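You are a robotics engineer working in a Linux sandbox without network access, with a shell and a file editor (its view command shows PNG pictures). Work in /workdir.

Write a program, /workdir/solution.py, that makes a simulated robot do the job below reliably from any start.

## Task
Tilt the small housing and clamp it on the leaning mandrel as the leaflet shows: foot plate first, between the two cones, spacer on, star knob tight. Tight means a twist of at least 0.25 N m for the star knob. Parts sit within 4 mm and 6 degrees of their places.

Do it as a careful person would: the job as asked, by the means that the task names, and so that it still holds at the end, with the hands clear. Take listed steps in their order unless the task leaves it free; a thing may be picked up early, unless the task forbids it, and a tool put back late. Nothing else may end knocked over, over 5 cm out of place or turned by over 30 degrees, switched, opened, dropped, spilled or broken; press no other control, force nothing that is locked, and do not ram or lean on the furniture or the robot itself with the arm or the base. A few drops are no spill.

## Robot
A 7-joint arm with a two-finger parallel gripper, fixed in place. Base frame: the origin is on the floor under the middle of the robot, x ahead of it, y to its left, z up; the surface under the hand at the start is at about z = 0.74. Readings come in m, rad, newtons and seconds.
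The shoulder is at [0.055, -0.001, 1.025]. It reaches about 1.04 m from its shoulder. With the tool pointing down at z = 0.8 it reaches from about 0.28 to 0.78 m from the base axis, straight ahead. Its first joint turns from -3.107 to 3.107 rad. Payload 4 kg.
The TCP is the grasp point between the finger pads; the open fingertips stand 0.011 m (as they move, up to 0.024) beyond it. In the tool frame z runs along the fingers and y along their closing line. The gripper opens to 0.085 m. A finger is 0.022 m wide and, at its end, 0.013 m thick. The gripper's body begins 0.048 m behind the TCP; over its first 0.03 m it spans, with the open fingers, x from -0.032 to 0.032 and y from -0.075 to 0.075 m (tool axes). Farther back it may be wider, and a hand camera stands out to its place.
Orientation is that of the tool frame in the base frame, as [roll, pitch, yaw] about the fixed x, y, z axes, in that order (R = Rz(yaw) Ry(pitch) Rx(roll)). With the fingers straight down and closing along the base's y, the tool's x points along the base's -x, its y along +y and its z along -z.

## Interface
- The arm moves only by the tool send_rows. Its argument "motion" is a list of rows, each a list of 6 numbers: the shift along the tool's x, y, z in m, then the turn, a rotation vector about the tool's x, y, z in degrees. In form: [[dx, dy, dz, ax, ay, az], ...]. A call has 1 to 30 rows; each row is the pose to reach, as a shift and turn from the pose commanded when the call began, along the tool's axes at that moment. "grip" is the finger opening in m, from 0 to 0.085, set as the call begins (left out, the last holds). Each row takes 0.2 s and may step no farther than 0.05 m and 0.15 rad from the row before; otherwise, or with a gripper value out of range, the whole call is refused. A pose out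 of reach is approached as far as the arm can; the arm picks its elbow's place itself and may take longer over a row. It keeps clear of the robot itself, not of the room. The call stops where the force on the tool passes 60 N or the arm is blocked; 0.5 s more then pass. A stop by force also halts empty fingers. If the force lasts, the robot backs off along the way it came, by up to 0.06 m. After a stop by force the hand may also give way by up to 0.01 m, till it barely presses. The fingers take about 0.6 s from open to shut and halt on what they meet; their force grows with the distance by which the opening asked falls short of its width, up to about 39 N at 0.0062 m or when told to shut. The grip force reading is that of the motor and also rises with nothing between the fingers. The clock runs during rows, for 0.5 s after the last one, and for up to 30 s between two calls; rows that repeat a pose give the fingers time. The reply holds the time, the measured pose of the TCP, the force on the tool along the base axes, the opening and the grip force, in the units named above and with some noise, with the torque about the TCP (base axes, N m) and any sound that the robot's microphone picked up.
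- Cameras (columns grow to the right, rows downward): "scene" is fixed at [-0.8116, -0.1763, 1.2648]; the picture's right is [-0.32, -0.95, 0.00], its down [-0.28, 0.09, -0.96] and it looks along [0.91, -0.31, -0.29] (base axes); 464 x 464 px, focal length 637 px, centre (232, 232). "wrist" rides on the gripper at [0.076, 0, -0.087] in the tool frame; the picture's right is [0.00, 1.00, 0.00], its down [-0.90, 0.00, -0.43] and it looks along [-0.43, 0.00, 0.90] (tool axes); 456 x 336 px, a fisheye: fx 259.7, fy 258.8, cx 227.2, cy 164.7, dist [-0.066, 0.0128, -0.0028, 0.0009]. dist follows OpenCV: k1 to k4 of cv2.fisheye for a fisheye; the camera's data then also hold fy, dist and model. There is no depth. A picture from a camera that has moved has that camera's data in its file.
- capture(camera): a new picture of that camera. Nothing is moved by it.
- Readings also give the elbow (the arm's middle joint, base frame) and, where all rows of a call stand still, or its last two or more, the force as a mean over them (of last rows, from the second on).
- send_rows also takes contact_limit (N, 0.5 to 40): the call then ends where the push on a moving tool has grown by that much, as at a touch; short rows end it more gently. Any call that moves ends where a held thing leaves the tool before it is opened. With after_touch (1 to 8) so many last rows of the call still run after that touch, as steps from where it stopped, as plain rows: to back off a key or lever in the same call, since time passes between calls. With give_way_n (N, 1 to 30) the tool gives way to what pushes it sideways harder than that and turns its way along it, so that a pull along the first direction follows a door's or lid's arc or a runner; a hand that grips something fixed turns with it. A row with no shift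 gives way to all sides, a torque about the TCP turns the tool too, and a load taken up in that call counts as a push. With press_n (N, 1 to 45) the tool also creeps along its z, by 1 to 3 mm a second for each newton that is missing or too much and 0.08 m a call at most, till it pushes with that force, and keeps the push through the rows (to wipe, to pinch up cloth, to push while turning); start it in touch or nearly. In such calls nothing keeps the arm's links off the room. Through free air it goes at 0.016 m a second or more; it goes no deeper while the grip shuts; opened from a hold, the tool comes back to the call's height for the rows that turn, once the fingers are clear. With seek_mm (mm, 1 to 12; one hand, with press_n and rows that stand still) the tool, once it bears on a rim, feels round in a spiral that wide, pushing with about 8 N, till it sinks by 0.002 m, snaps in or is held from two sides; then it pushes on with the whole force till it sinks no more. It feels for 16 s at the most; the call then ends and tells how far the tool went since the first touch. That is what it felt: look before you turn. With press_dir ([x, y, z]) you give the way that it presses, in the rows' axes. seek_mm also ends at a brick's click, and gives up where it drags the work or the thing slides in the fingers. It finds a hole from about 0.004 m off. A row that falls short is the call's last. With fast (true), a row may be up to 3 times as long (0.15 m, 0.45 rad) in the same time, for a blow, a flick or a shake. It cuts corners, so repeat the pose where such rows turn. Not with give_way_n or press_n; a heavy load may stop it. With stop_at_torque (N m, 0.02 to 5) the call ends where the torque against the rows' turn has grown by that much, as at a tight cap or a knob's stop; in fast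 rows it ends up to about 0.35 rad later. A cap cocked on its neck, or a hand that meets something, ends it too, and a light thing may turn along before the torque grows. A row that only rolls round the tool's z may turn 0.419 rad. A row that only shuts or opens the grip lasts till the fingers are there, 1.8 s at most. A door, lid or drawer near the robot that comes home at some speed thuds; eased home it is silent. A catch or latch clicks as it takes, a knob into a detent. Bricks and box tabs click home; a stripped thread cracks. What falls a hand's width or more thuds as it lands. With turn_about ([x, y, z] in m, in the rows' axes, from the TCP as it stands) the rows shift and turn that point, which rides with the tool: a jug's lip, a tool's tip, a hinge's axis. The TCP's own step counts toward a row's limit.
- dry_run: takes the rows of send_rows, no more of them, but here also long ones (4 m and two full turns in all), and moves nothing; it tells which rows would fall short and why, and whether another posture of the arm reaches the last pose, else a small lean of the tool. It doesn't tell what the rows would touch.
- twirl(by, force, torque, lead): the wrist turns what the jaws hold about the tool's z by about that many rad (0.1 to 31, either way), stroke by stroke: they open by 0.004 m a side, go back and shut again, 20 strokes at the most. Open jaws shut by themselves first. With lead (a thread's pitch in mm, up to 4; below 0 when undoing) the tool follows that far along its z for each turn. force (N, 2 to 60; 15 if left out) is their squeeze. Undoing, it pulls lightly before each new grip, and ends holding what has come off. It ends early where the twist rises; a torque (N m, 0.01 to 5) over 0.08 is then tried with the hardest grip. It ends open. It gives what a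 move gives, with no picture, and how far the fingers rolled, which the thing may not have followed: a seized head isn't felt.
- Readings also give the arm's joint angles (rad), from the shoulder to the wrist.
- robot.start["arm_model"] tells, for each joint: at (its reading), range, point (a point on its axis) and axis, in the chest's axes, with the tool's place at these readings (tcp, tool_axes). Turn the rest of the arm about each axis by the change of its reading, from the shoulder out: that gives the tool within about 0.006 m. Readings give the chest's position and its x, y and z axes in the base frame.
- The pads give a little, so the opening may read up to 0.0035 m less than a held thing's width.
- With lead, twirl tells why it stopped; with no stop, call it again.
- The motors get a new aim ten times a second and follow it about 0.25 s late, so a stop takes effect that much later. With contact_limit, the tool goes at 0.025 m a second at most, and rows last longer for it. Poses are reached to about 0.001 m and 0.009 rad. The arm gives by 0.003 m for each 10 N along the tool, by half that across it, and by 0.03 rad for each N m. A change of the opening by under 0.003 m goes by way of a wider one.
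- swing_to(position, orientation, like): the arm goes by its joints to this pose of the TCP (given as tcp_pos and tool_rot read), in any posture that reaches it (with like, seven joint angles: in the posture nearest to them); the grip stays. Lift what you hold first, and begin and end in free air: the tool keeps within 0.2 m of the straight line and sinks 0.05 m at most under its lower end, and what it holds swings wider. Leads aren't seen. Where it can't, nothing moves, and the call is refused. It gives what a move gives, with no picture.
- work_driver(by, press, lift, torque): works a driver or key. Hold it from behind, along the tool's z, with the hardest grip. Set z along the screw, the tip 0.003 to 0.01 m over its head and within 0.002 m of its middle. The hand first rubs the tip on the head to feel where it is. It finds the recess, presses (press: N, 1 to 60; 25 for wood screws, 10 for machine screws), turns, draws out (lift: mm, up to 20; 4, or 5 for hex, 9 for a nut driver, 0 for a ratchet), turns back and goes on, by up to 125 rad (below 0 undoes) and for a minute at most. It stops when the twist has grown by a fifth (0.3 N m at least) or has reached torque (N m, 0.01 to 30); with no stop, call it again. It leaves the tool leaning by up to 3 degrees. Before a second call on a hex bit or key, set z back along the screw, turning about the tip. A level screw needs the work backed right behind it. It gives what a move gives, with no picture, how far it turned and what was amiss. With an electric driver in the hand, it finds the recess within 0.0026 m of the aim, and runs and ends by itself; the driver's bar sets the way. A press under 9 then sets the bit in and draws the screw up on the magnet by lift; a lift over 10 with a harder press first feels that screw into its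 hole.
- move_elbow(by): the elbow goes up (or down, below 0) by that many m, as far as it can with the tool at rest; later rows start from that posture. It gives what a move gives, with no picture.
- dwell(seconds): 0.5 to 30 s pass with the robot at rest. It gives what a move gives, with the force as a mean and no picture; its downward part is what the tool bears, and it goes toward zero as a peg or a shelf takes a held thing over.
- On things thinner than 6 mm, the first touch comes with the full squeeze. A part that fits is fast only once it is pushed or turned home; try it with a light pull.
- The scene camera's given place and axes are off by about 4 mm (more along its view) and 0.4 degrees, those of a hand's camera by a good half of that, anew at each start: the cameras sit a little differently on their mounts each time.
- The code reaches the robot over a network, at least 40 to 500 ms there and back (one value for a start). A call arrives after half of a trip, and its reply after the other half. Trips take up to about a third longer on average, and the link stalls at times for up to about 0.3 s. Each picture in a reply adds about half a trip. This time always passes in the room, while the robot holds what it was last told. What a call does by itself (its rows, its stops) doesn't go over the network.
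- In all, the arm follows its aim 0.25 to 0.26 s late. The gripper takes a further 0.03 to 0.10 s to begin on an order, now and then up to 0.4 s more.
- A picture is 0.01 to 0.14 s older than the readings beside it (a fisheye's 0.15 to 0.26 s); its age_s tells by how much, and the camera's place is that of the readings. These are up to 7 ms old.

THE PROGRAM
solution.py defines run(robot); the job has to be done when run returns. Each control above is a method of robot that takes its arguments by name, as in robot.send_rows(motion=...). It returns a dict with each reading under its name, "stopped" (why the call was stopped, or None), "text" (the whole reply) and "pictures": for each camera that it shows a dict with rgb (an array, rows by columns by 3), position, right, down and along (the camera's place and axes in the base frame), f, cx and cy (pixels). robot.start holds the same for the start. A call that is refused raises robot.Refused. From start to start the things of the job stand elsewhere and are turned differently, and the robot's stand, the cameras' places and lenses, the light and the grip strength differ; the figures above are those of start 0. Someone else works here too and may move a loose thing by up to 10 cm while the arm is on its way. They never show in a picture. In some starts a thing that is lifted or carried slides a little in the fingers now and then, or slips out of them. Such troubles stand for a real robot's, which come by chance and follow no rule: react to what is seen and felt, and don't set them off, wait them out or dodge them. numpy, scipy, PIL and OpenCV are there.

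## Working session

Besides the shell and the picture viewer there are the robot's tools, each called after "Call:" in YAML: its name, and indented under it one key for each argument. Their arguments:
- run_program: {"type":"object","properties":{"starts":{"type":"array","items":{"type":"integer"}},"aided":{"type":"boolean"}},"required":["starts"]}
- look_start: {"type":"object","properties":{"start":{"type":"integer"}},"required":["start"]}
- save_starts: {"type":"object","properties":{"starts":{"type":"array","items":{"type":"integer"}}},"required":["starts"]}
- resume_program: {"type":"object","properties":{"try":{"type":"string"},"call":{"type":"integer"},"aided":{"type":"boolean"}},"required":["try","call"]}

Start 0 reads:
time: 0.0
tcp_pos: [0.1178, -0.4122, 1.0964]
tool_rot: [3.141, 0.001, 3.141]
contact_force: [-0.1, -0.3, 0.2]
torque: [-0.01, -0.01, -0.02]
opening: 0.0852
grip_force: 0.1
joint angles: [-1.408, 0.244, 0.035, 1.41, -0.009, 1.487, -1.698]
elbow: [0.0706, -0.1035, 1.4324]
chest position: [-0.0003, 0.0005, 1.0248]
chest axes: [[1.0, 0.0, 0.0], [0.0, 1.0, 0.0], [0.0, 0.0, 1.0]]
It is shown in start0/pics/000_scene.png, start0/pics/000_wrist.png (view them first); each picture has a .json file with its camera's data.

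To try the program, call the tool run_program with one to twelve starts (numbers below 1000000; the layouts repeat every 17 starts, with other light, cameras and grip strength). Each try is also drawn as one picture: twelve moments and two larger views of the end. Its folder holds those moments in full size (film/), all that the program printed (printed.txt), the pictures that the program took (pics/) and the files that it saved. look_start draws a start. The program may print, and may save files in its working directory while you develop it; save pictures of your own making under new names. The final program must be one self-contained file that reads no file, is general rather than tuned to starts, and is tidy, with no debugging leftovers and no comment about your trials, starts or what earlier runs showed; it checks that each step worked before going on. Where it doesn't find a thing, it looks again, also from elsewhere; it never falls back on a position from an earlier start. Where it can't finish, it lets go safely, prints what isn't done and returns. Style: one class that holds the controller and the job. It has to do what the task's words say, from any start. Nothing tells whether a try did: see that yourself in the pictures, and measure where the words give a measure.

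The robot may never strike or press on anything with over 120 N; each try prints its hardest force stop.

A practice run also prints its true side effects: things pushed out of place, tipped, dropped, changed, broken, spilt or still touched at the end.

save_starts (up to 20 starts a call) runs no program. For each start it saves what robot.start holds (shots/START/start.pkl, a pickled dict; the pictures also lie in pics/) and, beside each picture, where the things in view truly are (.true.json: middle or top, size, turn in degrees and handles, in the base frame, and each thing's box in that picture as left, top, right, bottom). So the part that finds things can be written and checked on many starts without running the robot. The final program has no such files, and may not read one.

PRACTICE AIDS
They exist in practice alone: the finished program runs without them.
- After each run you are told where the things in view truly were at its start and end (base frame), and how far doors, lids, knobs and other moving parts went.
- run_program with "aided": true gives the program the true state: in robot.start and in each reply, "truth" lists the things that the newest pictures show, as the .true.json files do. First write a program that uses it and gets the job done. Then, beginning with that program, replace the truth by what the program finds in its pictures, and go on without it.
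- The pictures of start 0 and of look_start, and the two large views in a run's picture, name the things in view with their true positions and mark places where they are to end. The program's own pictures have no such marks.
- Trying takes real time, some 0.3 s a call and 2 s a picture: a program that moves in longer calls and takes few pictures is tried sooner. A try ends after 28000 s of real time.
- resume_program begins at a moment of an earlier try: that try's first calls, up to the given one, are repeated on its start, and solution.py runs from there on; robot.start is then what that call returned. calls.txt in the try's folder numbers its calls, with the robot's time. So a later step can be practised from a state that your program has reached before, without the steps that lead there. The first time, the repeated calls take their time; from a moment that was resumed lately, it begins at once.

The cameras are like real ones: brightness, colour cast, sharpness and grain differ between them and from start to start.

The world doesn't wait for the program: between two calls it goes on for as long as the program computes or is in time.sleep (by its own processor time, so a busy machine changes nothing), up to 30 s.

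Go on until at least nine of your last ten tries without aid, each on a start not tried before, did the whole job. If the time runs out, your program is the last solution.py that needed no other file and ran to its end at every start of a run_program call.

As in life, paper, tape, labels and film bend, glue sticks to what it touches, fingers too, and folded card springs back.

```bash
cd /workdir && ls -laR . | head -50 && cat start0/pics/*.json; nproc; free -g; python3 -c "import cv2, scipy, numpy; print(cv2.__version__, scipy.__version__, numpy.__version__)"; pip list 2>/dev/null
```

```text
.:
total 16
drwxr-xr-x  4 agent agent 4096 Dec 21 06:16 .
drwxr-xr-x 22 root  root  4096 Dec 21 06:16 ..
drwxr-xr-x  2 agent agent 4096 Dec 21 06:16 pics
drwxr-xr-x  3 agent agent 4096 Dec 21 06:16 start0

./pics:
total 8
drwxr-xr-x 2 agent agent 4096 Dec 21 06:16 .
drwxr-xr-x 4 agent agent 4096 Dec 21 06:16 ..

./start0:
total 12
drwxr-xr-x 3 agent agent 4096 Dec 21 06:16 .
drwxr-xr-x 4 agent agent 4096 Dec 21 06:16 ..
drwxr-xr-x 2 agent agent 4096 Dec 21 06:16 pics

./start0/pics:
total 532
drwxr-xr-x 2 agent agent   4096 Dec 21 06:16 .
drwxr-xr-x 3 agent agent   4096 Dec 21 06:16 ..
-rw-r--r-- 1 agent agent    201 Jan  1  1970 000_scene.json
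-rw-r--r-- 1 agent agent 314980 Jan  1  1970 000_scene.png
-rw-r--r-- 1 agent agent    268 Jan  1  1970 000_wrist.json
-rw-r--r-- 1 agent agent 211088 Jan  1  1970 000_wrist.png
{"position": [-0.8116, -0.1763, 1.2648], "right": [-0.3197, -0.9475, 0.0], "down": [-0.2772, 0.0935, -0.9563], "along": [0.9061, -0.3057, -0.2925], "f": 637.4, "cx": 232.0, "cy": 232.0, "age_s": 0.055}{"position": [0.041, -0.4126, 1.184], "right": [-0.0007, 1.0, 0.0005], "down": [0.903, 0.0004, 0.4297], "along": [0.4297, 0.0008, -0.903], "f": 259.7, "cx": 227.2, "cy": 164.7, "fy": 258.8, "dist": [-0.066, 0.0128, -0.0028, 0.0009], "model": "fisheye", "age_s": 0.199}2
               total        used        free      shared  buff/cache   available
Mem:               3           0           3           0           0           3
Swap:              0           0           0
4.12.0 1.16.1 2.3.5
```

View /workdir/start0/pics/000_scene.png

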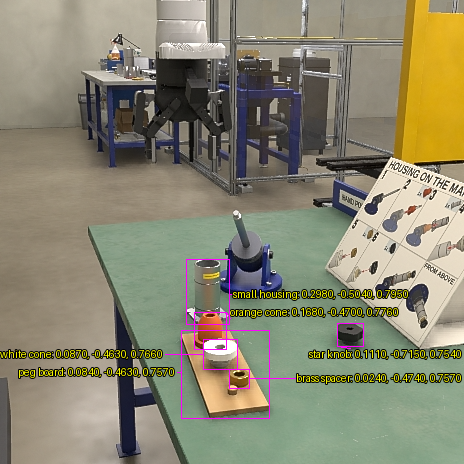

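View /workdir/start0/pics/000_wrist.png

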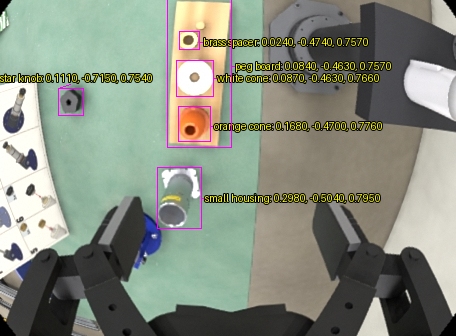

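Call:
save_starts:
  starts: [0,1,2,3,4,5,6,7,8,9,10,11,12,13,14,15,16]

```text
shots/0: start.pkl, pics/000_scene.true.json, pics/000_wrist.true.json
shots/1: start.pkl, pics/000_scene.true.json, pics/000_wrist.true.json
shots/2: start.pkl, pics/000_scene.true.json, pics/000_wrist.true.json
shots/3: start.pkl, pics/000_scene.true.json, pics/000_wrist.true.json
shots/4: start.pkl, pics/000_scene.true.json, pics/000_wrist.true.json
shots/5: start.pkl, pics/000_scene.true.json, pics/000_wrist.true.json
shots/6: start.pkl, pics/000_scene.true.json, pics/000_wrist.true.json
shots/7: start.pkl, pics/000_scene.true.json, pics/000_wrist.true.json
shots/8: start.pkl, pics/000_scene.true.json, pics/000_wrist.true.json
shots/9: start.pkl, pics/000_scene.true.json, pics/000_wrist.true.json
shots/10: start.pkl, pics/000_scene.true.json, pics/000_wrist.true.json
shots/11: start.pkl, pics/000_scene.true.json, pics/000_wrist.true.json
shots/12: start.pkl, pics/000_scene.true.json, pics/000_wrist.true.json
shots/13: start.pkl, pics/000_scene.true.json, pics/000_wrist.true.json
shots/14: start.pkl, pics/000_scene.true.json, pics/000_wrist.true.json
shots/15: start.pkl, pics/000_scene.true.json, pics/000_wrist.true.json
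shots/16: start.pkl, pics/000_scene.true.json, pics/000_wrist.true.json
```

Call:
look_start:
  start: 1

```text
time: 0.0
tcp_pos: [0.4341, 0.1523, 1.0697]
tool_rot: [-3.141, 0.001, -3.141]
contact_force: [-0.5, -0.6, 0.4]
torque: [0.02, -0.04, 0.0]
opening: 0.0853
grip_force: 0.1
joint angles: [-0.284, 0.358, -0.949, 1.501, 0.291, 1.433, 2.466]
elbow: [0.196, -0.0433, 1.4235]
chest position: [0.0006, -0.0005, 1.0257]
chest axes: [[1.0, 0.0004, 0.0], [-0.0004, 1.0, 0.0], [0.0, 0.0, 1.0]]
pictures: runs/002_start1/pics/000_scene.png, runs/002_start1/pics/000_wrist.png
```

```bash
cd /workdir && ls -R shots/0 runs; cat shots/0/pics/*.true.json; python3 -c "
import pickle
d=pickle.load(open('shots/0/start.pkl','rb'))
for k,v in d.items():
    if k=='pictures':
        for c,p in v.items():
            print(c,{a:(b if a!='rgb' else b.shape) for a,b in p.items()})
    else: print(k,repr(v))
"
```

```text
runs:
002_start1

runs/002_start1:
pics

runs/002_start1/pics:
000_scene.json
000_scene.png
000_wrist.json
000_wrist.png

shots/0:
pics
start.pkl

shots/0/pics:
000_scene.json
000_scene.png
000_scene.true.json
000_wrist.json
000_wrist.png
000_wrist.true.json
{"time_s": 0.0, "things": [{"name": "orange cone", "centre": [0.168, -0.47, 0.776], "size": [0.056, 0.056, 0.054], "yaw": 175.0, "tilt": 0, "foot_top_z": [0.749, 0.803], "box": [194, 312, 226, 349]}, {"name": "small housing", "centre": [0.298, -0.504, 0.795], "size": [0.068, 0.068, 0.11], "yaw": -84.0, "tilt": 0, "foot_top_z": [0.74, 0.85], "box": [186, 259, 229, 324]}, {"name": "white cone", "centre": [0.087, -0.463, 0.766], "size": [0.056, 0.056, 0.034], "yaw": 175.0, "tilt": 0, "foot_top_z": [0.749, 0.783], "box": [203, 339, 237, 369]}, {"name": "brass spacer", "centre": [0.024, -0.474, 0.757], "size": [0.03, 0.03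, 0.016], "yaw": -38.0, "tilt": 0, "foot_top_z": [0.749, 0.765], "box": [229, 369, 249, 388]}, {"name": "star knob", "centre": [0.111, -0.715, 0.754], "size": [0.048, 0.046, 0.028], "yaw": 48.0, "tilt": 0, "foot_top_z": [0.74, 0.768], "box": [337, 323, 363, 346]}, {"name": "peg board", "centre": [0.084, -0.463, 0.757], "size": [0.26, 0.09, 0.035], "yaw": 175.0, "tilt": 0, "foot_top_z": [0.74, 0.775], "box": [181, 330, 269, 418]}]}{"time_s": 0.0, "things": [{"name": "orange cone", "centre": [0.168, -0.47, 0.776], "size": [0.056, 0.056, 0.054], "yaw": 175.0, "tilt": 0, "foot_top_z": [0.749, 0.803], "box": [178, 106, 210, 141]}, {"name": "small housing", "centre": [0.298, -0.504, 0.795], "size": [0.068, 0.068, 0.11], "yaw": -84.0, "tilt": 0, "foot_top_z": [0.74, 0.85], "box": [157, 167, 201, 228]}, {"name": "white cone", "centre": [0.087, -0.463, 0.766], "size": [0.056, 0.056, 0.034], "yaw": 175.0, "tilt": 0, "foot_top_z": [0.749, 0.783], "box": [176, 60, 213, 96]}, {"name": "brass spacer", "centre": [0.024, -0.474, 0.757], "size": [0.03, 0.03, 0.016], "yaw": -38.0, "tilt": 0, "foot_top_z": [0.749, 0.765], "box": [179, 31, 199, 49]}, {"name": "star knob", "centre": [0.111, -0.715, 0.754], "size": [0.048, 0.046, 0.028], "yaw": 48.0, "tilt": 0, "foot_top_z": [0.74, 0.768], "box": [58, 88, 83, 115]}, {"name": "peg board", "centre": [0.084, -0.463, 0.757], "size": [0.26, 0.09, 0.035], "yaw": 175.0, "tilt": 0, "foot_top_z": [0.74, 0.775], "box": [167, -1, 231, 147]}]}stopped None
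text 'time: 0.0\ntcp_pos: [0.1178, -0.4122, 1.0964]\ntool_rot: [3.141, 0.001, 3.141]\ncontact_force: [-0.1, -0.3, 0.2]\ntorque: [-0.01, -0.01, -0.02]\nopening: 0.0852\ngrip_force: 0.1\njoint angles: [-1.408, 0.244, 0.035, 1.41, -0.009, 1.487, -1.698]\nelbow: [0.0706, -0.1035, 1.4324]\nchest position: [-0.0003, 0.0005, 1.0248]\nchest axes: [[1.0, 0.0, 0.0], [0.0, 1.0, 0.0], [0.0, 0.0, 1.0]]'
time 0.0
tcp_pos [0.1178, -0.4122, 1.0964]
tool_rot [3.141, 0.001, 3.141]
contact_force [-0.1, -0.3, 0.2]
torque [-0.01, -0.01, -0.02]
opening 0.0852
grip_force 0.1
joint angles [-1.408, 0.244, 0.035, 1.41, -0.009, 1.487, -1.698]
elbow [0.0706, -0.1035, 1.4324]
chest position [-0.0003, 0.0005, 1.0248]
chest axes [[1.0, 0.0, 0.0], [0.0, 1.0, 0.0], [0.0, 0.0, 1.0]]
scene {'position': array([-0.8116, -0.1763,  1.2648]), 'right': array([-0.3197, -0.9475,  0.    ]), 'down': array([-0.2772,  0.0935, -0.9563]), 'along': array([ 0.9061, -0.3057, -0.2925]), 'f': 637.4, 'cx': 232.0, 'cy': 232.0, 'age_s': 0.055, 'rgb': (464, 464, 3)}
wrist {'position': array([ 0.041 , -0.4126,  1.184 ]), 'right': array([-7.e-04,  1.e+00,  5.e-04]), 'down': array([9.030e-01, 4.000e-04, 4.297e-01]), 'along': array([ 4.297e-01,  8.000e-04, -9.030e-01]), 'f': 259.7, 'cx': 227.2, 'cy': 164.7, 'fy': 258.8, 'dist': array([-0.066 ,  0.0128, -0.0028,  0.0009]), 'model': 'fisheye', 'age_s': 0.199, 'rgb': (336, 456, 3)}
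```

```bash
cd /workdir && mkdir -p dev && python3 -c "
import pickle, numpy as np, cv2
S=[];W=[]
for i in range(17):
    d=pickle.load(open(f'shots/{i}/start.pkl','rb'))
    s=d['pictures']['scene']['rgb'].copy(); w=d['pictures']['wrist']['rgb'].copy()
    print(i,s.shape,w.shape,d['tcp_pos'],d['pictures']['scene']['position'],d['pictures']['scene']['f'],d['pictures']['wrist']['f'])
    s=cv2.resize(s,(464,464)); w=cv2.resize(w,(456,336))
    cv2.putText(s,str(i),(5,25),0,1,(255,0,0),2);cv2.putText(w,str(i),(5,25),0,1,(255,0,0),2)
    S.append(s);W.append(w)
S.append(S[0]*0);W.append(W[0]*0)
for n,L in (('s',S),('w',W)):
  for k in range(2):
    M=np.vstack([np.hstack(L[9*k+3*r:9*k+3*r+3]) for r in range(3)])
    cv2.imwrite(f'dev/{n}{k}.png',M[...,::-1])
"
```

```text
0 (464, 464, 3) (336, 456, 3) [0.1178, -0.4122, 1.0964] [-0.8116 -0.1763  1.2648] 637.4 259.7
1 (464, 464, 3) (336, 456, 3) [0.4341, 0.1523, 1.0697] [ 0.1571 -0.7485  1.2356] 637.4 259.7
2 (464, 464, 3) (336, 456, 3) [0.2782, 0.3998, 1.0605] [ 0.5383 -0.3867  1.4025] 436.7 259.7
3 (464, 464, 3) (336, 456, 3) [0.1495, 0.3467, 1.0958] [ 1.2723 -0.4177  1.6432] 605.8 259.7
4 (464, 464, 3) (336, 456, 3) [0.1425, 0.3486, 1.1377] [ 0.4561 -0.4553  1.2967] 448.8 259.7
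5 (464, 464, 3) (336, 456, 3) [0.2186, 0.3068, 1.1138] [ 0.5379 -0.2827  1.4739] 441.3 259.7
6 (464, 464, 3) (336, 456, 3) [0.1392, 0.3496, 1.1135] [ 0.7754 -0.2912  1.4441] 404.4 259.7
7 (464, 464, 3) (336, 456, 3) [0.4554, 0.067, 1.126] [ 0.2323 -0.3576  1.3819] 579.4 259.7
8 (464, 464, 3) (336, 456, 3) [0.4238, 0.0742, 1.144] [ 0.4996 -0.3979  1.3016] 449.7 259.7
9 (464, 464, 3) (336, 456, 3) [0.1778, 0.4256, 1.0677] [ 0.6986 -0.419   1.1802] 460.5 259.7
10 (464, 464, 3) (336, 456, 3) [0.2768, -0.2551, 1.1629] [-0.0077 -0.7042  1.1332] 491.5 259.7
11 (464, 464, 3) (336, 456, 3) [0.4288, -0.041, 1.0749] [ 0.1331 -0.6779  1.2795] 466.3 259.7
12 (464, 464, 3) (336, 456, 3) [0.2304, 0.377, 1.1094] [ 0.8094 -0.3349  1.1366] 438.7 259.7
13 (464, 464, 3) (336, 456, 3) [0.4573, 0.0833, 1.0903] [ 0.8434 -0.1981  1.4102] 385.2 259.7
14 (464, 464, 3) (336, 456, 3) [0.1324, 0.3532, 1.1177] [ 1.0278 -0.2338  1.1984] 437.1 259.7
15 (464, 464, 3) (336, 456, 3) [0.4593, 0.0045, 1.0795] [ 0.3169 -0.5249  1.1879] 595.3 259.7
16 (464, 464, 3) (336, 456, 3) [0.2334, 0.3955, 1.061] [ 0.1224 -0.7941  1.3158] 581.1 259.7
```

View /workdir/dev/s0.png

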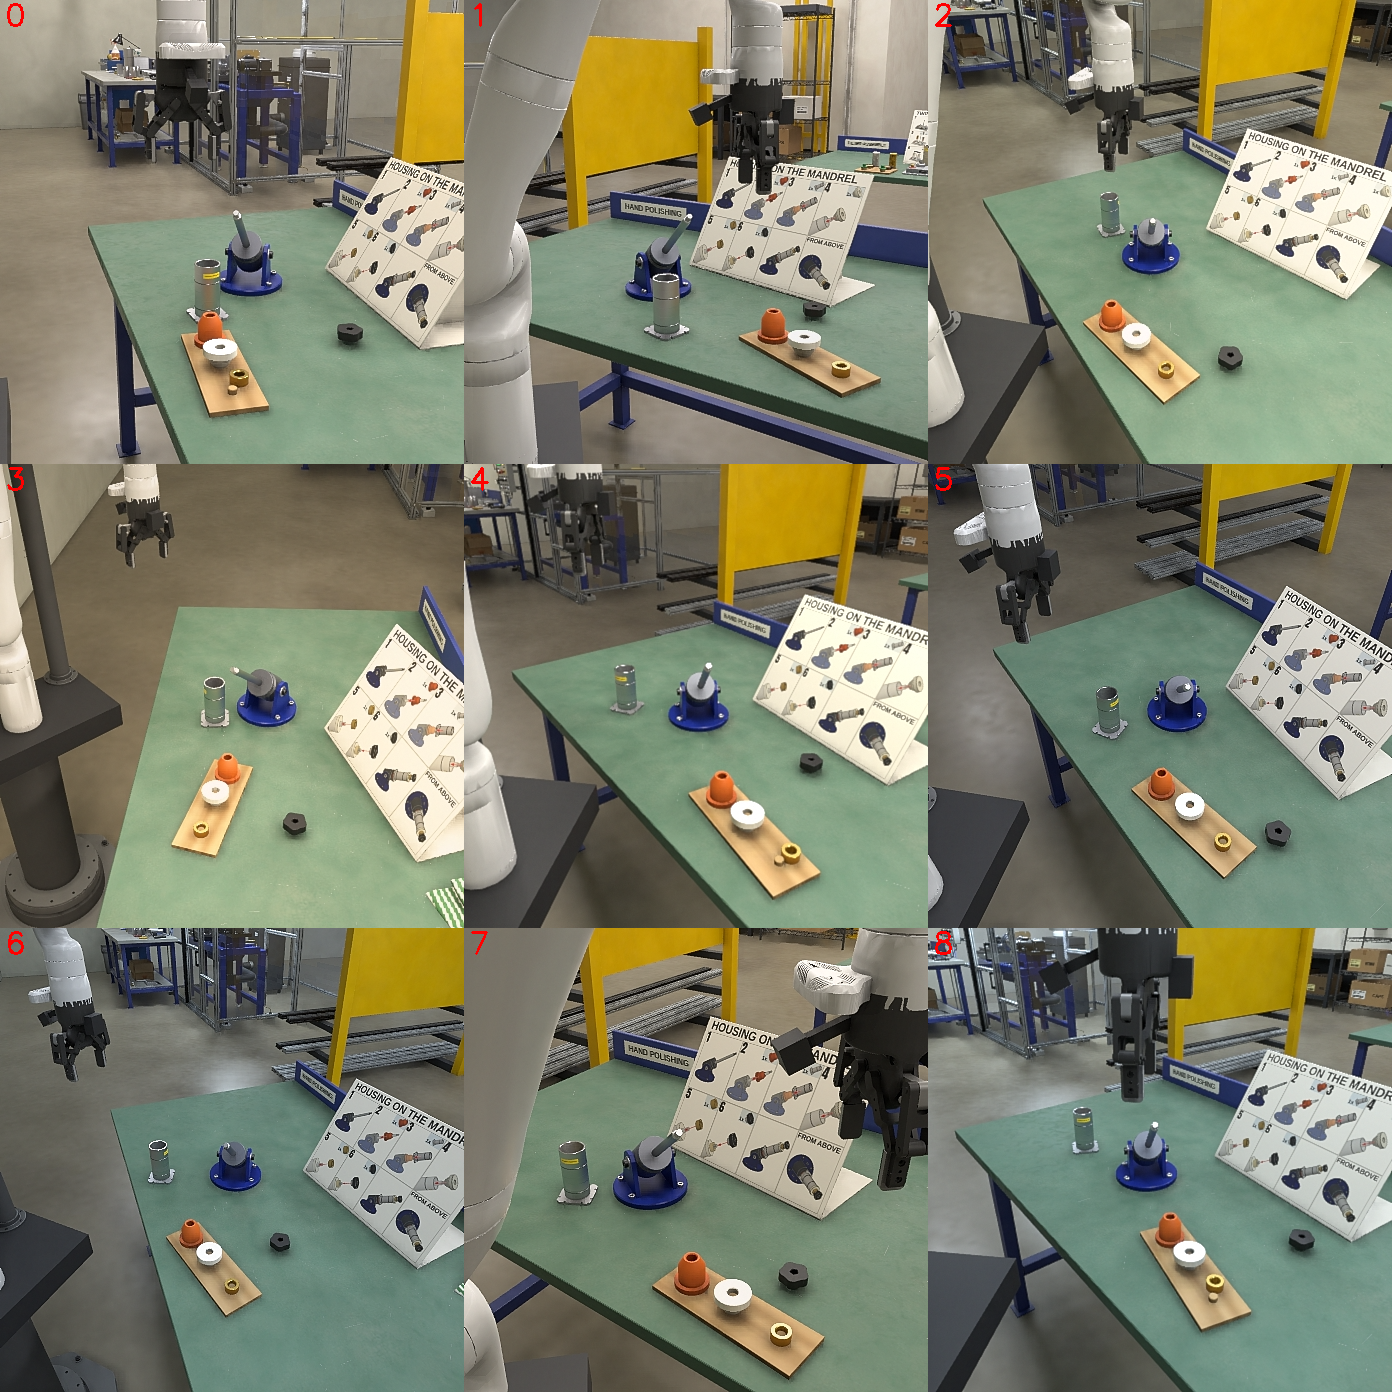

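View /workdir/dev/s1.png

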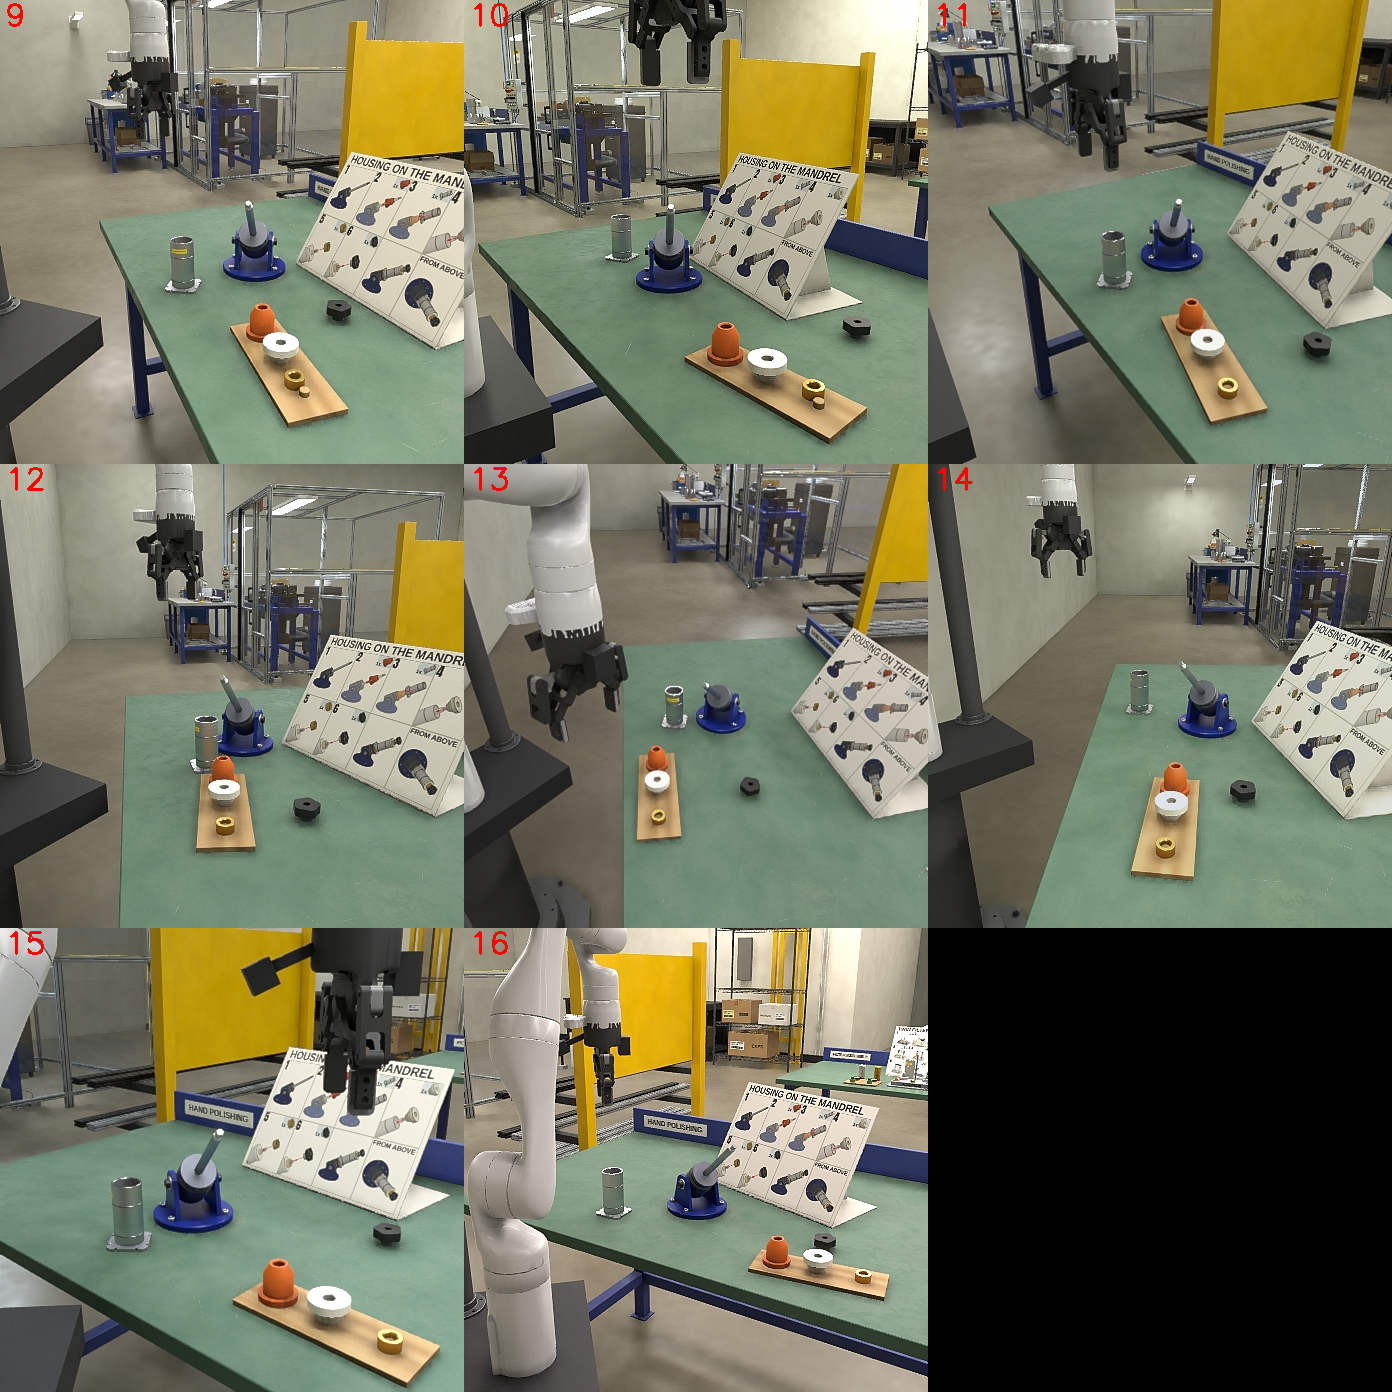

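View /workdir/dev/w0.png

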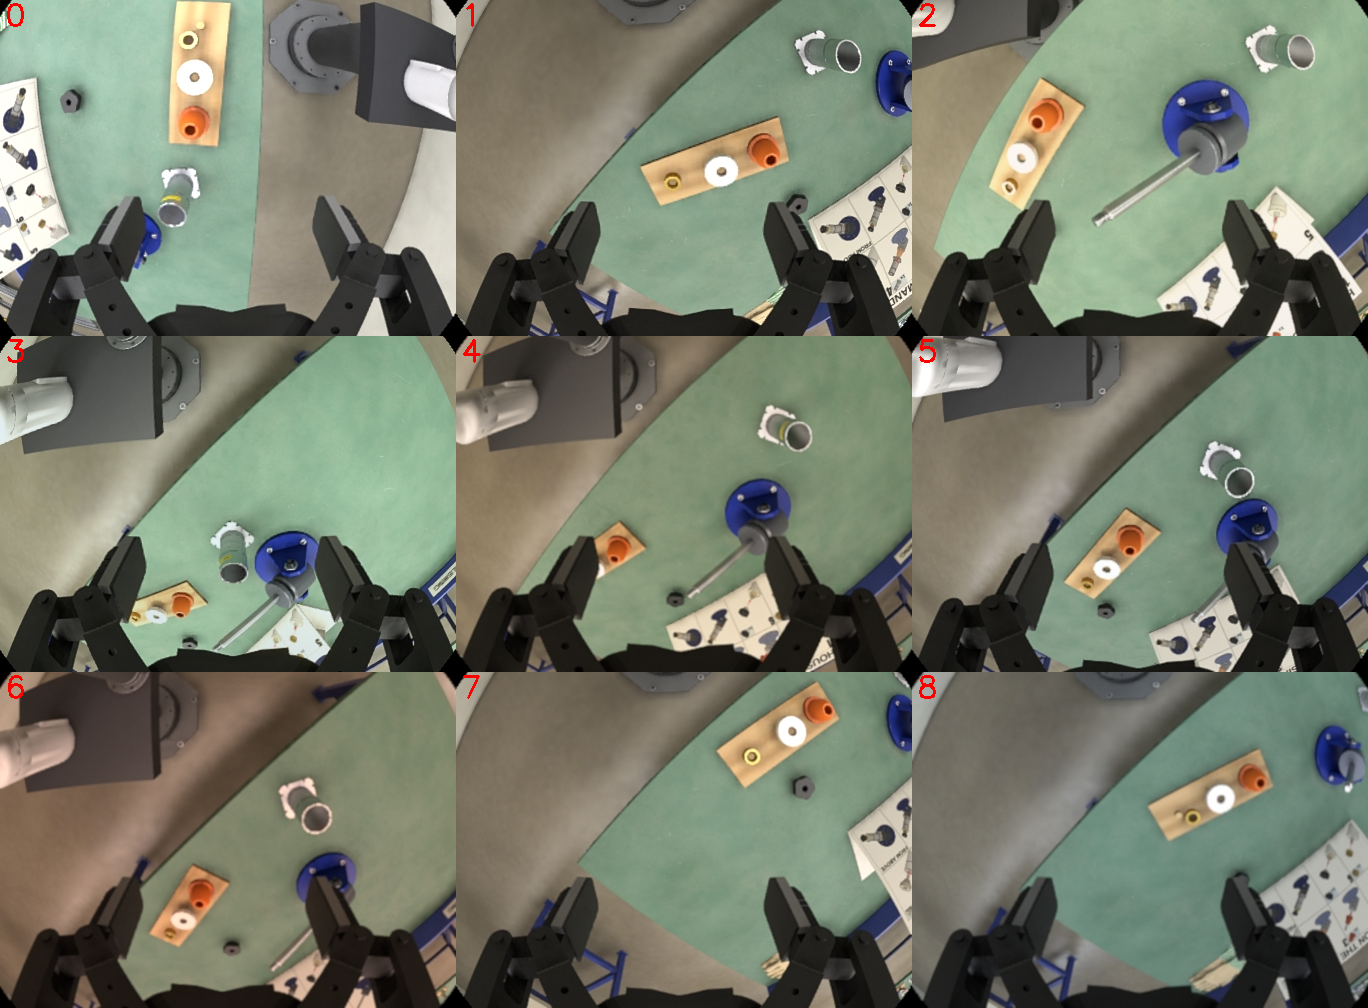

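View /workdir/dev/w1.png

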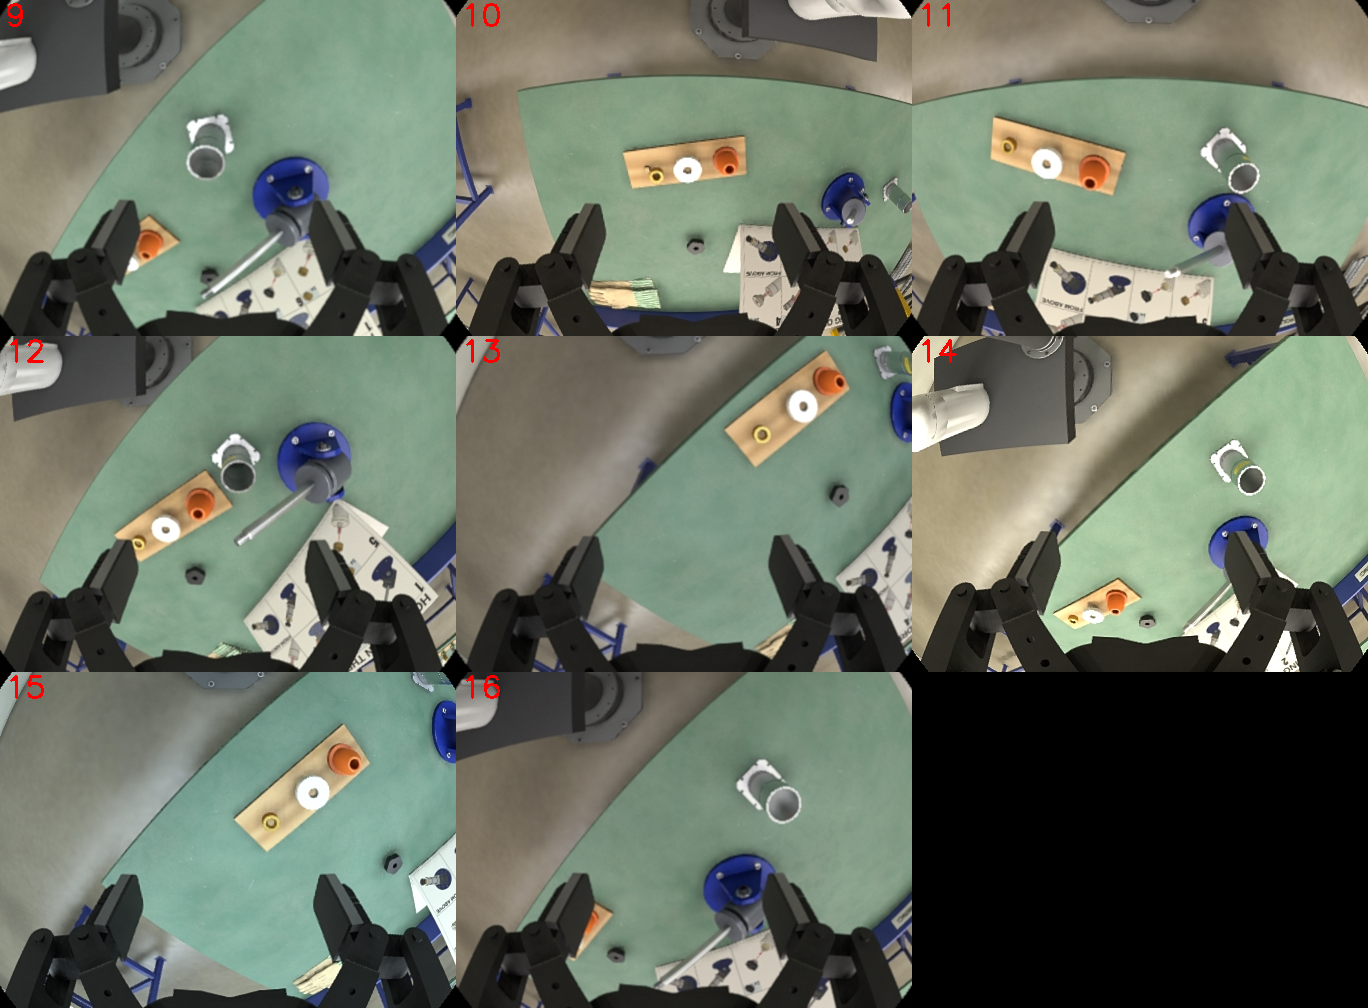

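```bash
cd /workdir && python3 -c "
import json
for i in range(17):
    T={}
    for c in ('scene','wrist'):
        for t in json.load(open(f'shots/{i}/pics/000_{c}.true.json'))['things']: T[t['name']]=t
    print(i,' | '.join(f\"{n[:7]} {t['centre']} {t['yaw']:.0f}\" for n,t in sorted(T.items())))
    if i<3: print({n:t['size'] for n,t in T.items()})
import pickle,cv2,numpy as np
d=pickle.load(open('shots/0/start.pkl','rb')); print(d.keys()); print(d.get('arm_model'))
a=pickle.load(open('shots/7/start.pkl','rb'))['pictures']['scene']['rgb']
b=pickle.load(open('shots/15/start.pkl','rb'))['pictures']['scene']['rgb']
cv2.imwrite('dev/a.png',np.hstack([cv2.resize(a[80:300,130:410],None,fx=3,fy=3,interpolation=cv2.INTER_CUBIC)[:660,:700],cv2.resize(b[100:320,225:460],None,fx=3,fy=3,interpolation=cv2.INTER_CUBIC)[:660]])[...,::-1])
"
```

```text
0 brass s [0.024, -0.474, 0.757] -38 | orange  [0.168, -0.47, 0.776] 175 | peg boa [0.084, -0.463, 0.757] 175 | small h [0.298, -0.504, 0.795] -84 | star kn [0.111, -0.715, 0.754] 48 | white c [0.087, -0.463, 0.766] 175
{'orange cone': [0.056, 0.056, 0.054], 'small housing': [0.068, 0.068, 0.11], 'white cone': [0.056, 0.056, 0.034], 'brass spacer': [0.03, 0.03, 0.016], 'star knob': [0.048, 0.046, 0.028], 'peg board': [0.26, 0.09, 0.035]}
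1 brass s [0.582, 0.135, 0.757] -68 | orange  [0.519, 0.293, 0.776] -68 | peg boa [0.551, 0.214, 0.757] -68 | small h [0.337, 0.383, 0.795] -149 | star kn [0.638, 0.386, 0.754] -64 | white c [0.55, 0.216, 0.766] -68
{'orange cone': [0.056, 0.056, 0.054], 'small housing': [0.068, 0.068, 0.11], 'white cone': [0.056, 0.056, 0.034], 'brass spacer': [0.03, 0.03, 0.016], 'star knob': [0.048, 0.046, 0.028], 'peg board': [0.26, 0.09, 0.035]}
2 brass s [0.438, 0.149, 0.757] -37 | orange  [0.301, 0.25, 0.776] -37 | peg boa [0.369, 0.199, 0.757] -37 | small h [0.181, 0.615, 0.795] 125 | star kn [0.551, 0.202, 0.754] -133 | white c [0.367, 0.201, 0.766] -37
{'orange cone': [0.056, 0.056, 0.054], 'small housing': [0.068, 0.068, 0.11], 'white cone': [0.056, 0.056, 0.034], 'brass spacer': [0.03, 0.03, 0.016], 'star knob': [0.048, 0.046, 0.028], 'peg board': [0.26, 0.09, 0.035]}
3 brass s [0.637, 0.086, 0.757] -60 | orange  [0.551, 0.233, 0.776] -60 | small h [0.371, 0.354, 0.795] -41 | star kn [0.751, 0.23, 0.754] 107 | white c [0.592, 0.162, 0.766] -60
4 brass s [0.529, 0.079, 0.757] -106 | orange  [0.409, 0.201, 0.776] -53 | small h [0.133, 0.533, 0.795] -15 | star kn [0.579, 0.328, 0.754] 10 | white c [0.458, 0.136, 0.766] -53
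5 brass s [0.569, 0.185, 0.757] -38 | orange  [0.436, 0.29, 0.776] -38 | small h [0.277, 0.461, 0.795] 74 | star kn [0.668, 0.221, 0.754] -44 | white c [0.5, 0.239, 0.766] -38
6 brass s [0.549, 0.207, 0.757] -32 | orange  [0.405, 0.296, 0.776] -32 | small h [0.198, 0.49, 0.795] 110 | star kn [0.601, 0.366, 0.754] 12 | white c [0.474, 0.253, 0.766] -32
7 brass s [0.434, 0.192, 0.757] -51 | orange  [0.327, 0.323, 0.776] -51 | peg boa [0.38, 0.257, 0.757] -51 | small h [0.142, 0.618, 0.795] -15 | star kn [0.487, 0.304, 0.754] -100 | white c [0.379, 0.26, 0.766] -51
8 brass s [0.527, 0.18, 0.757] 71 | orange  [0.439, 0.299, 0.776] -60 | peg boa [0.482, 0.225, 0.757] -60 | small h [0.17, 0.675, 0.795] 19 | star kn [0.688, 0.316, 0.754] -76 | white c [0.481, 0.228, 0.766] -60
9 brass s [0.564, 0.147, 0.757] -21 | orange  [0.475, 0.261, 0.776] -50 | small h [0.246, 0.398, 0.795] 12 | star kn [0.585, 0.385, 0.754] -49 | white c [0.527, 0.198, 0.766] -50
10 brass s [0.46, -0.315, 0.757] 16 | orange  [0.424, -0.168, 0.776] -82 | peg boa [0.436, -0.252, 0.757] -82 | small h [0.529, 0.397, 0.795] -150 | star kn [0.669, -0.226, 0.754] 6 | white c [0.436, -0.249, 0.766] -82
11 brass s [0.51, -0.284, 0.757] -107 | orange  [0.559, -0.121, 0.776] -107 | peg boa [0.534, -0.203, 0.757] -107 | small h [0.524, 0.11, 0.795] -130 | star kn [0.705, -0.289, 0.754] -73 | white c [0.535, -0.2, 0.766] -107
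12 brass s [0.466, 0.19, 0.757] -56 | orange  [0.37, 0.33, 0.776] -56 | peg boa [0.418, 0.26, 0.757] -56 | small h [0.284, 0.397, 0.795] -42 | star kn [0.555, 0.309, 0.754] -23 | white c [0.417, 0.262, 0.766] -56
13 brass s [0.458, 0.216, 0.757] -48 | orange  [0.344, 0.343, 0.776] -48 | peg boa [0.401, 0.28, 0.757] -48 | small h [0.257, 0.524, 0.795] 29 | star kn [0.571, 0.41, 0.754] -50 | white c [0.399, 0.282, 0.766] -48
14 brass s [0.658, 0.159, 0.757] -52 | orange  [0.552, 0.293, 0.776] -52 | small h [0.194, 0.53, 0.795] -51 | star kn [0.649, 0.373, 0.754] -48 | white c [0.603, 0.228, 0.766] -52
15 brass s [0.553, 0.08, 0.757] -46 | orange  [0.435, 0.202, 0.776] -46 | peg boa [0.494, 0.141, 0.757] -46 | small h [0.212, 0.41, 0.795] -95 | star kn [0.648, 0.377, 0.754] -33 | white c [0.492, 0.143, 0.766] -46
16 brass s [0.679, 0.08, 0.757] -38 | orange  [0.544, 0.184, 0.776] -38 | small h [0.257, 0.528, 0.795] 138 | star kn [0.673, 0.233, 0.754] 61 | white c [0.609, 0.134, 0.766] -38
dict_keys(['stopped', 'text', 'time', 'tcp_pos', 'tool_rot', 'contact_force', 'torque', 'opening', 'grip_force', 'joint angles', 'elbow', 'chest position', 'chest axes', 'pictures'])
None
```

View /workdir/dev/a.png

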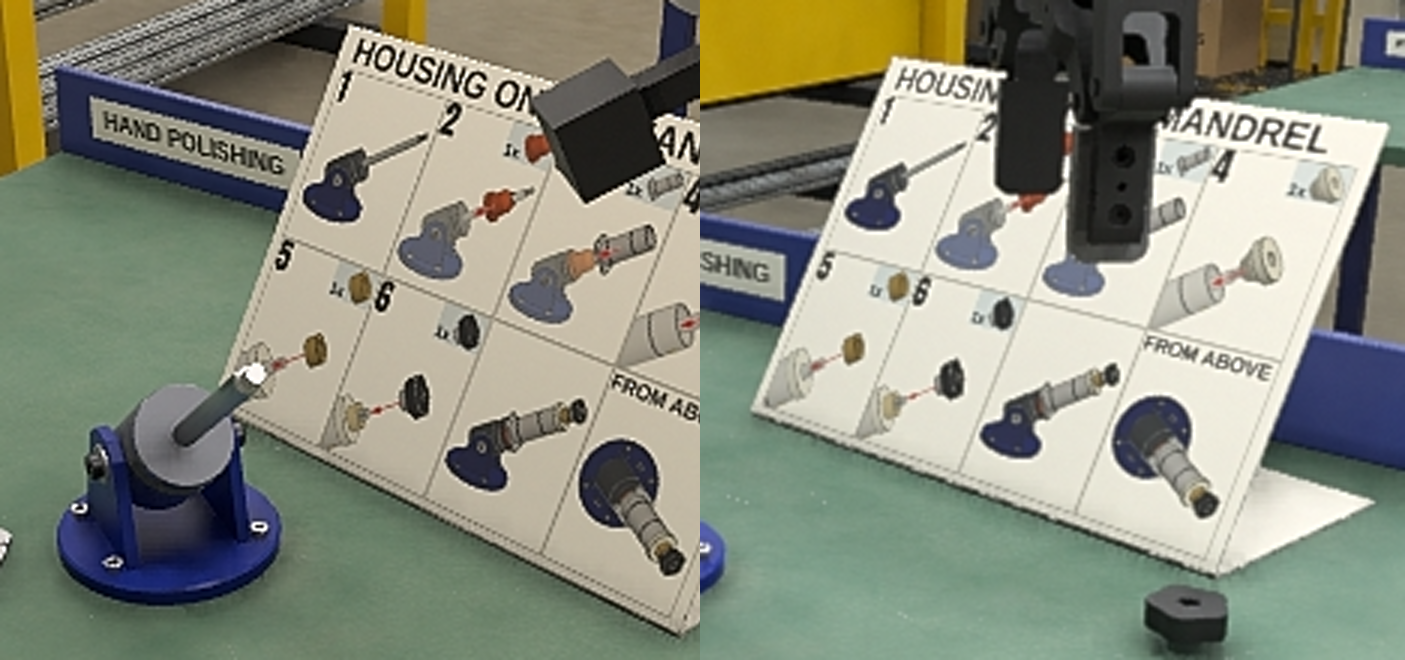

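```bash
cd /workdir && cat > dev/lib.py <<'EOF'
import numpy as np, cv2, pickle
from scipy.spatial.transform import Rotation as Rot
def unit(v):
    v=np.asarray(v,float); return v/np.linalg.norm(v)
def camR(p): return np.array([p['right'],p['down'],p['along']],float).T
def project(p,X):
    X=np.atleast_2d(X); c=(X-np.asarray(p['position']))@camR(p)
    if 'dist' in p:
        r=np.hypot(c[:,0],c[:,1])+1e-12; t=np.arctan2(r,c[:,2]); k=p['dist']; t2=t*t
        d=t*(1+t2*(k[0]+t2*(k[1]+t2*(k[2]+t2*k[3]))))
        return np.c_[p['cx']+p['f']*d*c[:,0]/r,p['cy']+p['fy']*d*c[:,1]/r]
    return np.c_[p['cx']+p['f']*c[:,0]/c[:,2],p['cy']+p['f']*c[:,1]/c[:,2]]
def rays(p,uv):
    uv=np.atleast_2d(uv).astype(float)
    x=(uv[:,0]-p['cx'])/p['f']; y=(uv[:,1]-p['cy'])/p.get('fy',p['f'])
    if 'dist' in p:
        d=np.hypot(x,y)+1e-12; t=d.copy(); k=p['dist']
        for _ in range(12):
            t2=t*t; t=d/(1+t2*(k[0]+t2*(k[1]+t2*(k[2]+t2*k[3]))))
        c=np.c_[np.sin(t)*x/d,np.sin(t)*y/d,np.cos(t)]
    else:
        c=np.c_[x,y,np.ones_like(x)]; c/=np.linalg.norm(c,axis=1)[:,None]
    return c@camR(p).T
def onplane(p,uv,z):
    r=rays(p,uv); o=np.asarray(p['position']); return o+r*((z-o[2])/r[:,2])[:,None]
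def triang(obs):
    A=np.zeros((3,3));b=np.zeros(3)
    for p,uv in obs:
        r=rays(p,uv)[0]; M=np.eye(3)-np.outer(r,r); A+=M; b+=M@p['position']
    return np.linalg.solve(A,b)
EOF
cd dev && python3 -c "
from lib import *
d=pickle.load(open('../shots/2/start.pkl','rb'))['pictures']
s,w=d['scene'],d['wrist']
print(onplane(s,[1152-928,256],0.75), onplane(w,[1206-912,122],0.75))
print('tip',triang([(s,[1153-928,221]),(w,[1095-912,220])]))
print('root',triang([(s,[1151-928,231]),(w,[1200-912,150])]))
d=pickle.load(open('../shots/12/start.pkl','rb'))['pictures']
s,w=d['scene'],d['wrist']
print(onplane(s,[245,741-464],0.75), onplane(w,[314,458-336],0.75))
print('tip',triang([(s,[223,678-464]),(w,[238,541-336])]))
print('root',triang([(s,[240,712-464]),(w,[315,484-336])]))
"
```

```text
[[0.32079208 0.48764601 0.75      ]] [[0.31615727 0.50857389 0.75      ]]
tip [0.36045285 0.35394101 0.94142945]
root [0.326152   0.47738116 0.8358896 ]
[[0.28284207 0.54885895 0.75      ]] [[0.2788137  0.53920503 0.75      ]]
tip [0.32582234 0.38945952 0.9457107 ]
root [0.29378782 0.51180341 0.83824671]
```

```bash
cd /workdir && cat > dev/base.py <<'EOF'
import numpy as np, cv2, pickle
from scipy.spatial.transform import Rotation as Rot
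def unit(v):
    v=np.asarray(v,float); return v/np.linalg.norm(v)
def frame(z,xhint):
    z=unit(z); x=np.asarray(xhint,float); x=unit(x-z*(x@z)); return np.c_[x,np.cross(z,x),z]
class B:
    def __init__(s,robot):
        s.r=robot; s.last=robot.start; s.log=[]
    def pose(s):
        return np.array(s.last['tcp_pos']),Rot.from_euler('xyz',s.last['tool_rot']).as_matrix()
    def go(s,p,R,step=0.04,**kw):
        for _ in range(5):
            p0,R0=s.pose(); d=R0.T@(p-p0); w=Rot.from_matrix(R0.T@R).as_rotvec()
            n=max(1,int(np.ceil(max(np.linalg.norm(d)/step,np.linalg.norm(w)/0.13))))
            rows=[list(d*k/n)+list(np.degrees(w)*k/n) for k in range(1,min(n,30)+1)]
            s.last=s.r.send_rows(motion=rows,**kw)
            if s.last['stopped']: print('STOP',s.last['text'])
            if n<=30: break
        return s.last
    def snap(s,tag,cam='wrist'):
        r=s.r.capture(camera=cam)
        s.log.append((tag,r)); return r
    def save(s):
        pickle.dump(s.log,open('log.pkl','wb'))
EOF
cat dev/base.py > solution.py; cat >> solution.py <<'EOF'
def run(robot):
    b=B(robot)
    print(robot.start.keys()); print(robot.start.get('arm_model')); print(robot.start.get('truth'))
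    b.log.append(('start',robot.start))
    T={t['name']:np.array(t['centre']) for t in robot.start['truth']}
    def down(yaw): return frame([0,0,-1],[-np.cos(yaw),-np.sin(yaw),0])
    def view(tag,X,R,dist):
        along=R@unit([-0.43,0,0.9]); cam=X-along*dist; p=cam-R@np.array([0.076,0,-0.087])
        r=b.go(p,R); print(tag,p.round(3),r['text'],list(r.get('pictures',{}) or {}))
        r=b.snap(tag); print(r.keys()); print(r['text'])
    M=np.array([0.34,0.42,0.89])
    for yaw in (0,0.6,1.2):
        view('mandrel',M,down(yaw),0.27)
    view('mandrel',M,down(0.3),0.22)
    b.go(np.array([0.3,0.4,1.08]),down(0.3))
    b.go(np.array([0.2,0.55,1.05]),down(0.8))
    view('housing',T['small housing'],down(1.2),0.24)
    b.go(np.array([0.2,0.55,1.05]),down(0.8))
    b.go(np.array([0.33,0.22,1.05]),down(0.5))
    view('orange',T['orange cone'],down(0.3),0.18)
    view('white',T['white cone'],down(0.3),0.17)
    view('brass',T['brass spacer'],down(0.3),0.16)
    view('knob',np.array([0.551,0.202,0.754]),down(0.3),0.16)
    R=frame([0.6,0.3,-0.75],[0,0,-1]); 
    b.go(np.array([0.5,0.2,0.95]),down(0.3))
    b.snap('scene','scene')
    b.save()
EOF
```

```text
(no output)
```

Call:
run_program:
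  starts: [2]
  aided: true

```text
start 2: the program ran to its end; ended at 22 s after 24 calls; force stops 0; side effects: none; picture: runs/003_start2/film.png
truly, at the start (base frame, m): orange cone middle [0.301, 0.25, 0.776], turned -37.0 degrees; small housing middle [0.181, 0.615, 0.795], turned 125.0 degrees; white cone middle [0.367, 0.201, 0.766], turned -37.0 degrees; brass spacer middle [0.438, 0.149, 0.757], turned -37.0 degrees; star knob middle [0.551, 0.202, 0.754], turned -133.0 degrees; peg board middle [0.369, 0.199, 0.757], turned -37.0 degrees
truly, at the end (base frame, m): orange cone middle [0.301, 0.25, 0.776], turned -37.0 degrees; small housing middle [0.181, 0.615, 0.795], turned 125.0 degrees; white cone middle [0.367, 0.201, 0.766], turned -37.0 degrees; brass spacer middle [0.438, 0.149, 0.757], turned -37.0 degrees; star knob middle [0.551, 0.202, 0.754], turned -133.0 degrees; peg board middle [0.369, 0.199, 0.757], turned -37.0 degrees
, -0.03]
opening: 0.0856
grip_force: 0.2
joint angles: [1.072, 0.89, -0.733, 1.059, 0.56, 1.368, 2.628]
elbow: [0.2235, 0.2802, 1.2939]
joints allow a turn about the tool's z of: [6.283, -0.524]
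chest position: [-0.0005, -0.0011, 1.0254]
chest axes: [[1.0, 0.0, 0.0], [0.0, 1.0, 0.0001], [0.0, -0.0001, 1.0]] []
dict_keys(['stopped', 'text', 'taken', 'truth', 'pictures'])
taken
orange [0.299 0.25  0.851] time: 16.3
tcp_pos: [0.2963, 0.251, 0.8529]
tool_rot: [3.14, -0.005, -2.839]
contact_force: [-0.5, 0.0, 0.0]
torque: [0.0, 0.0, 0.01]
opening: 0.0856
grip_force: 0.1
joint angles: [0.403, 0.445, -0.532, 2.105, 0.349, 0.677, 2.276]
elbow: [0.2285, 0.0633, 1.405]
joints allow a turn about the tool's z of: [6.283, -1.745]
chest position: [-0.0005, -0.0011, 1.0254]
chest axes: [[1.0, 0.0, 0.0], [0.0, 1.0, 0.0001], [0.0, -0.0001, 1.0]] []
dict_keys(['stopped', 'text', 'taken', 'truth', 'pictures'])
taken
white [0.37  0.202 0.832] time: 17.8
tcp_pos: [0.3702, 0.2021, 0.8312]
tool_rot: [3.136, 0.003, -2.842]
contact_force: [-0.1, -0.8, 0.7]
torque: [-0.03, -0.03, -0.02]
opening: 0.0856
grip_force: 0.1
joint angles: [0.218, 0.525, -0.48, 2.054, 0.389, 0.642, 2.484]
elbow: [0.2646, 0.0399, 1.3881]
joints allow a turn about the tool's z of: [6.283, -1.396]
chest position: [-0.0005, -0.001, 1.0254]
chest axes: [[1.0, -0.0001, 0.0], [0.0001, 1.0, 0.0], [0.0, 0.0, 1.0]] []
dict_keys(['stopped', 'text', 'taken', 'truth', 'pictures'])
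taken
brass [0.445 0.151 0.814] time: 19.1
tcp_pos: [0.4443, 0.1512, 0.8162]
tool_rot: [3.141, 0.003, -2.844]
contact_force: [1.0, 0.0, 0.6]
torque: [-0.02, 0.01, 0.01]
opening: 0.0856
grip_force: 0.1
joint angles: [0.047, 0.63, -0.469, 1.923, 0.435, 0.688, 2.66]
elbow: [0.3071, 0.0062, 1.3673]
joints allow a turn about the tool's z of: [6.283, -1.047]
chest position: [-0.0005, -0.001, 1.0254]
chest axes: [[1.0, 0.0, 0.0], [0.0, 1.0, 0.0], [0.0, 0.0, 1.0]] []
dict_keys(['stopped', 'text', 'taken', 'truth', 'pictures'])
taken
knob [0.558 0.204 0.811] time: 20.5
tcp_pos: [0.5579, 0.2027, 0.8093]
tool_rot: [-3.14, -0.004, -2.843]
contact_force: [-0.7, 0.6, 0.5]
torque: [0.02, 0.01, 0.01]
opening: 0.0856
grip_force: 0.1
joint angles: [0.138, 0.845, -0.447, 1.463, 0.415, 0.934, 2.737]
elbow: [0.3706, 0.0385, 1.3054]
joints allow a turn about the tool's z of: [6.283, -0.698]
chest position: [-0.0005, -0.001, 1.0254]
chest axes: [[1.0, 0.0, 0.0], [0.0, 1.0, 0.0], [0.0, 0.0, 1.0]] []
dict_keys(['stopped', 'text', 'taken', 'truth', 'pictures'])
taken
```

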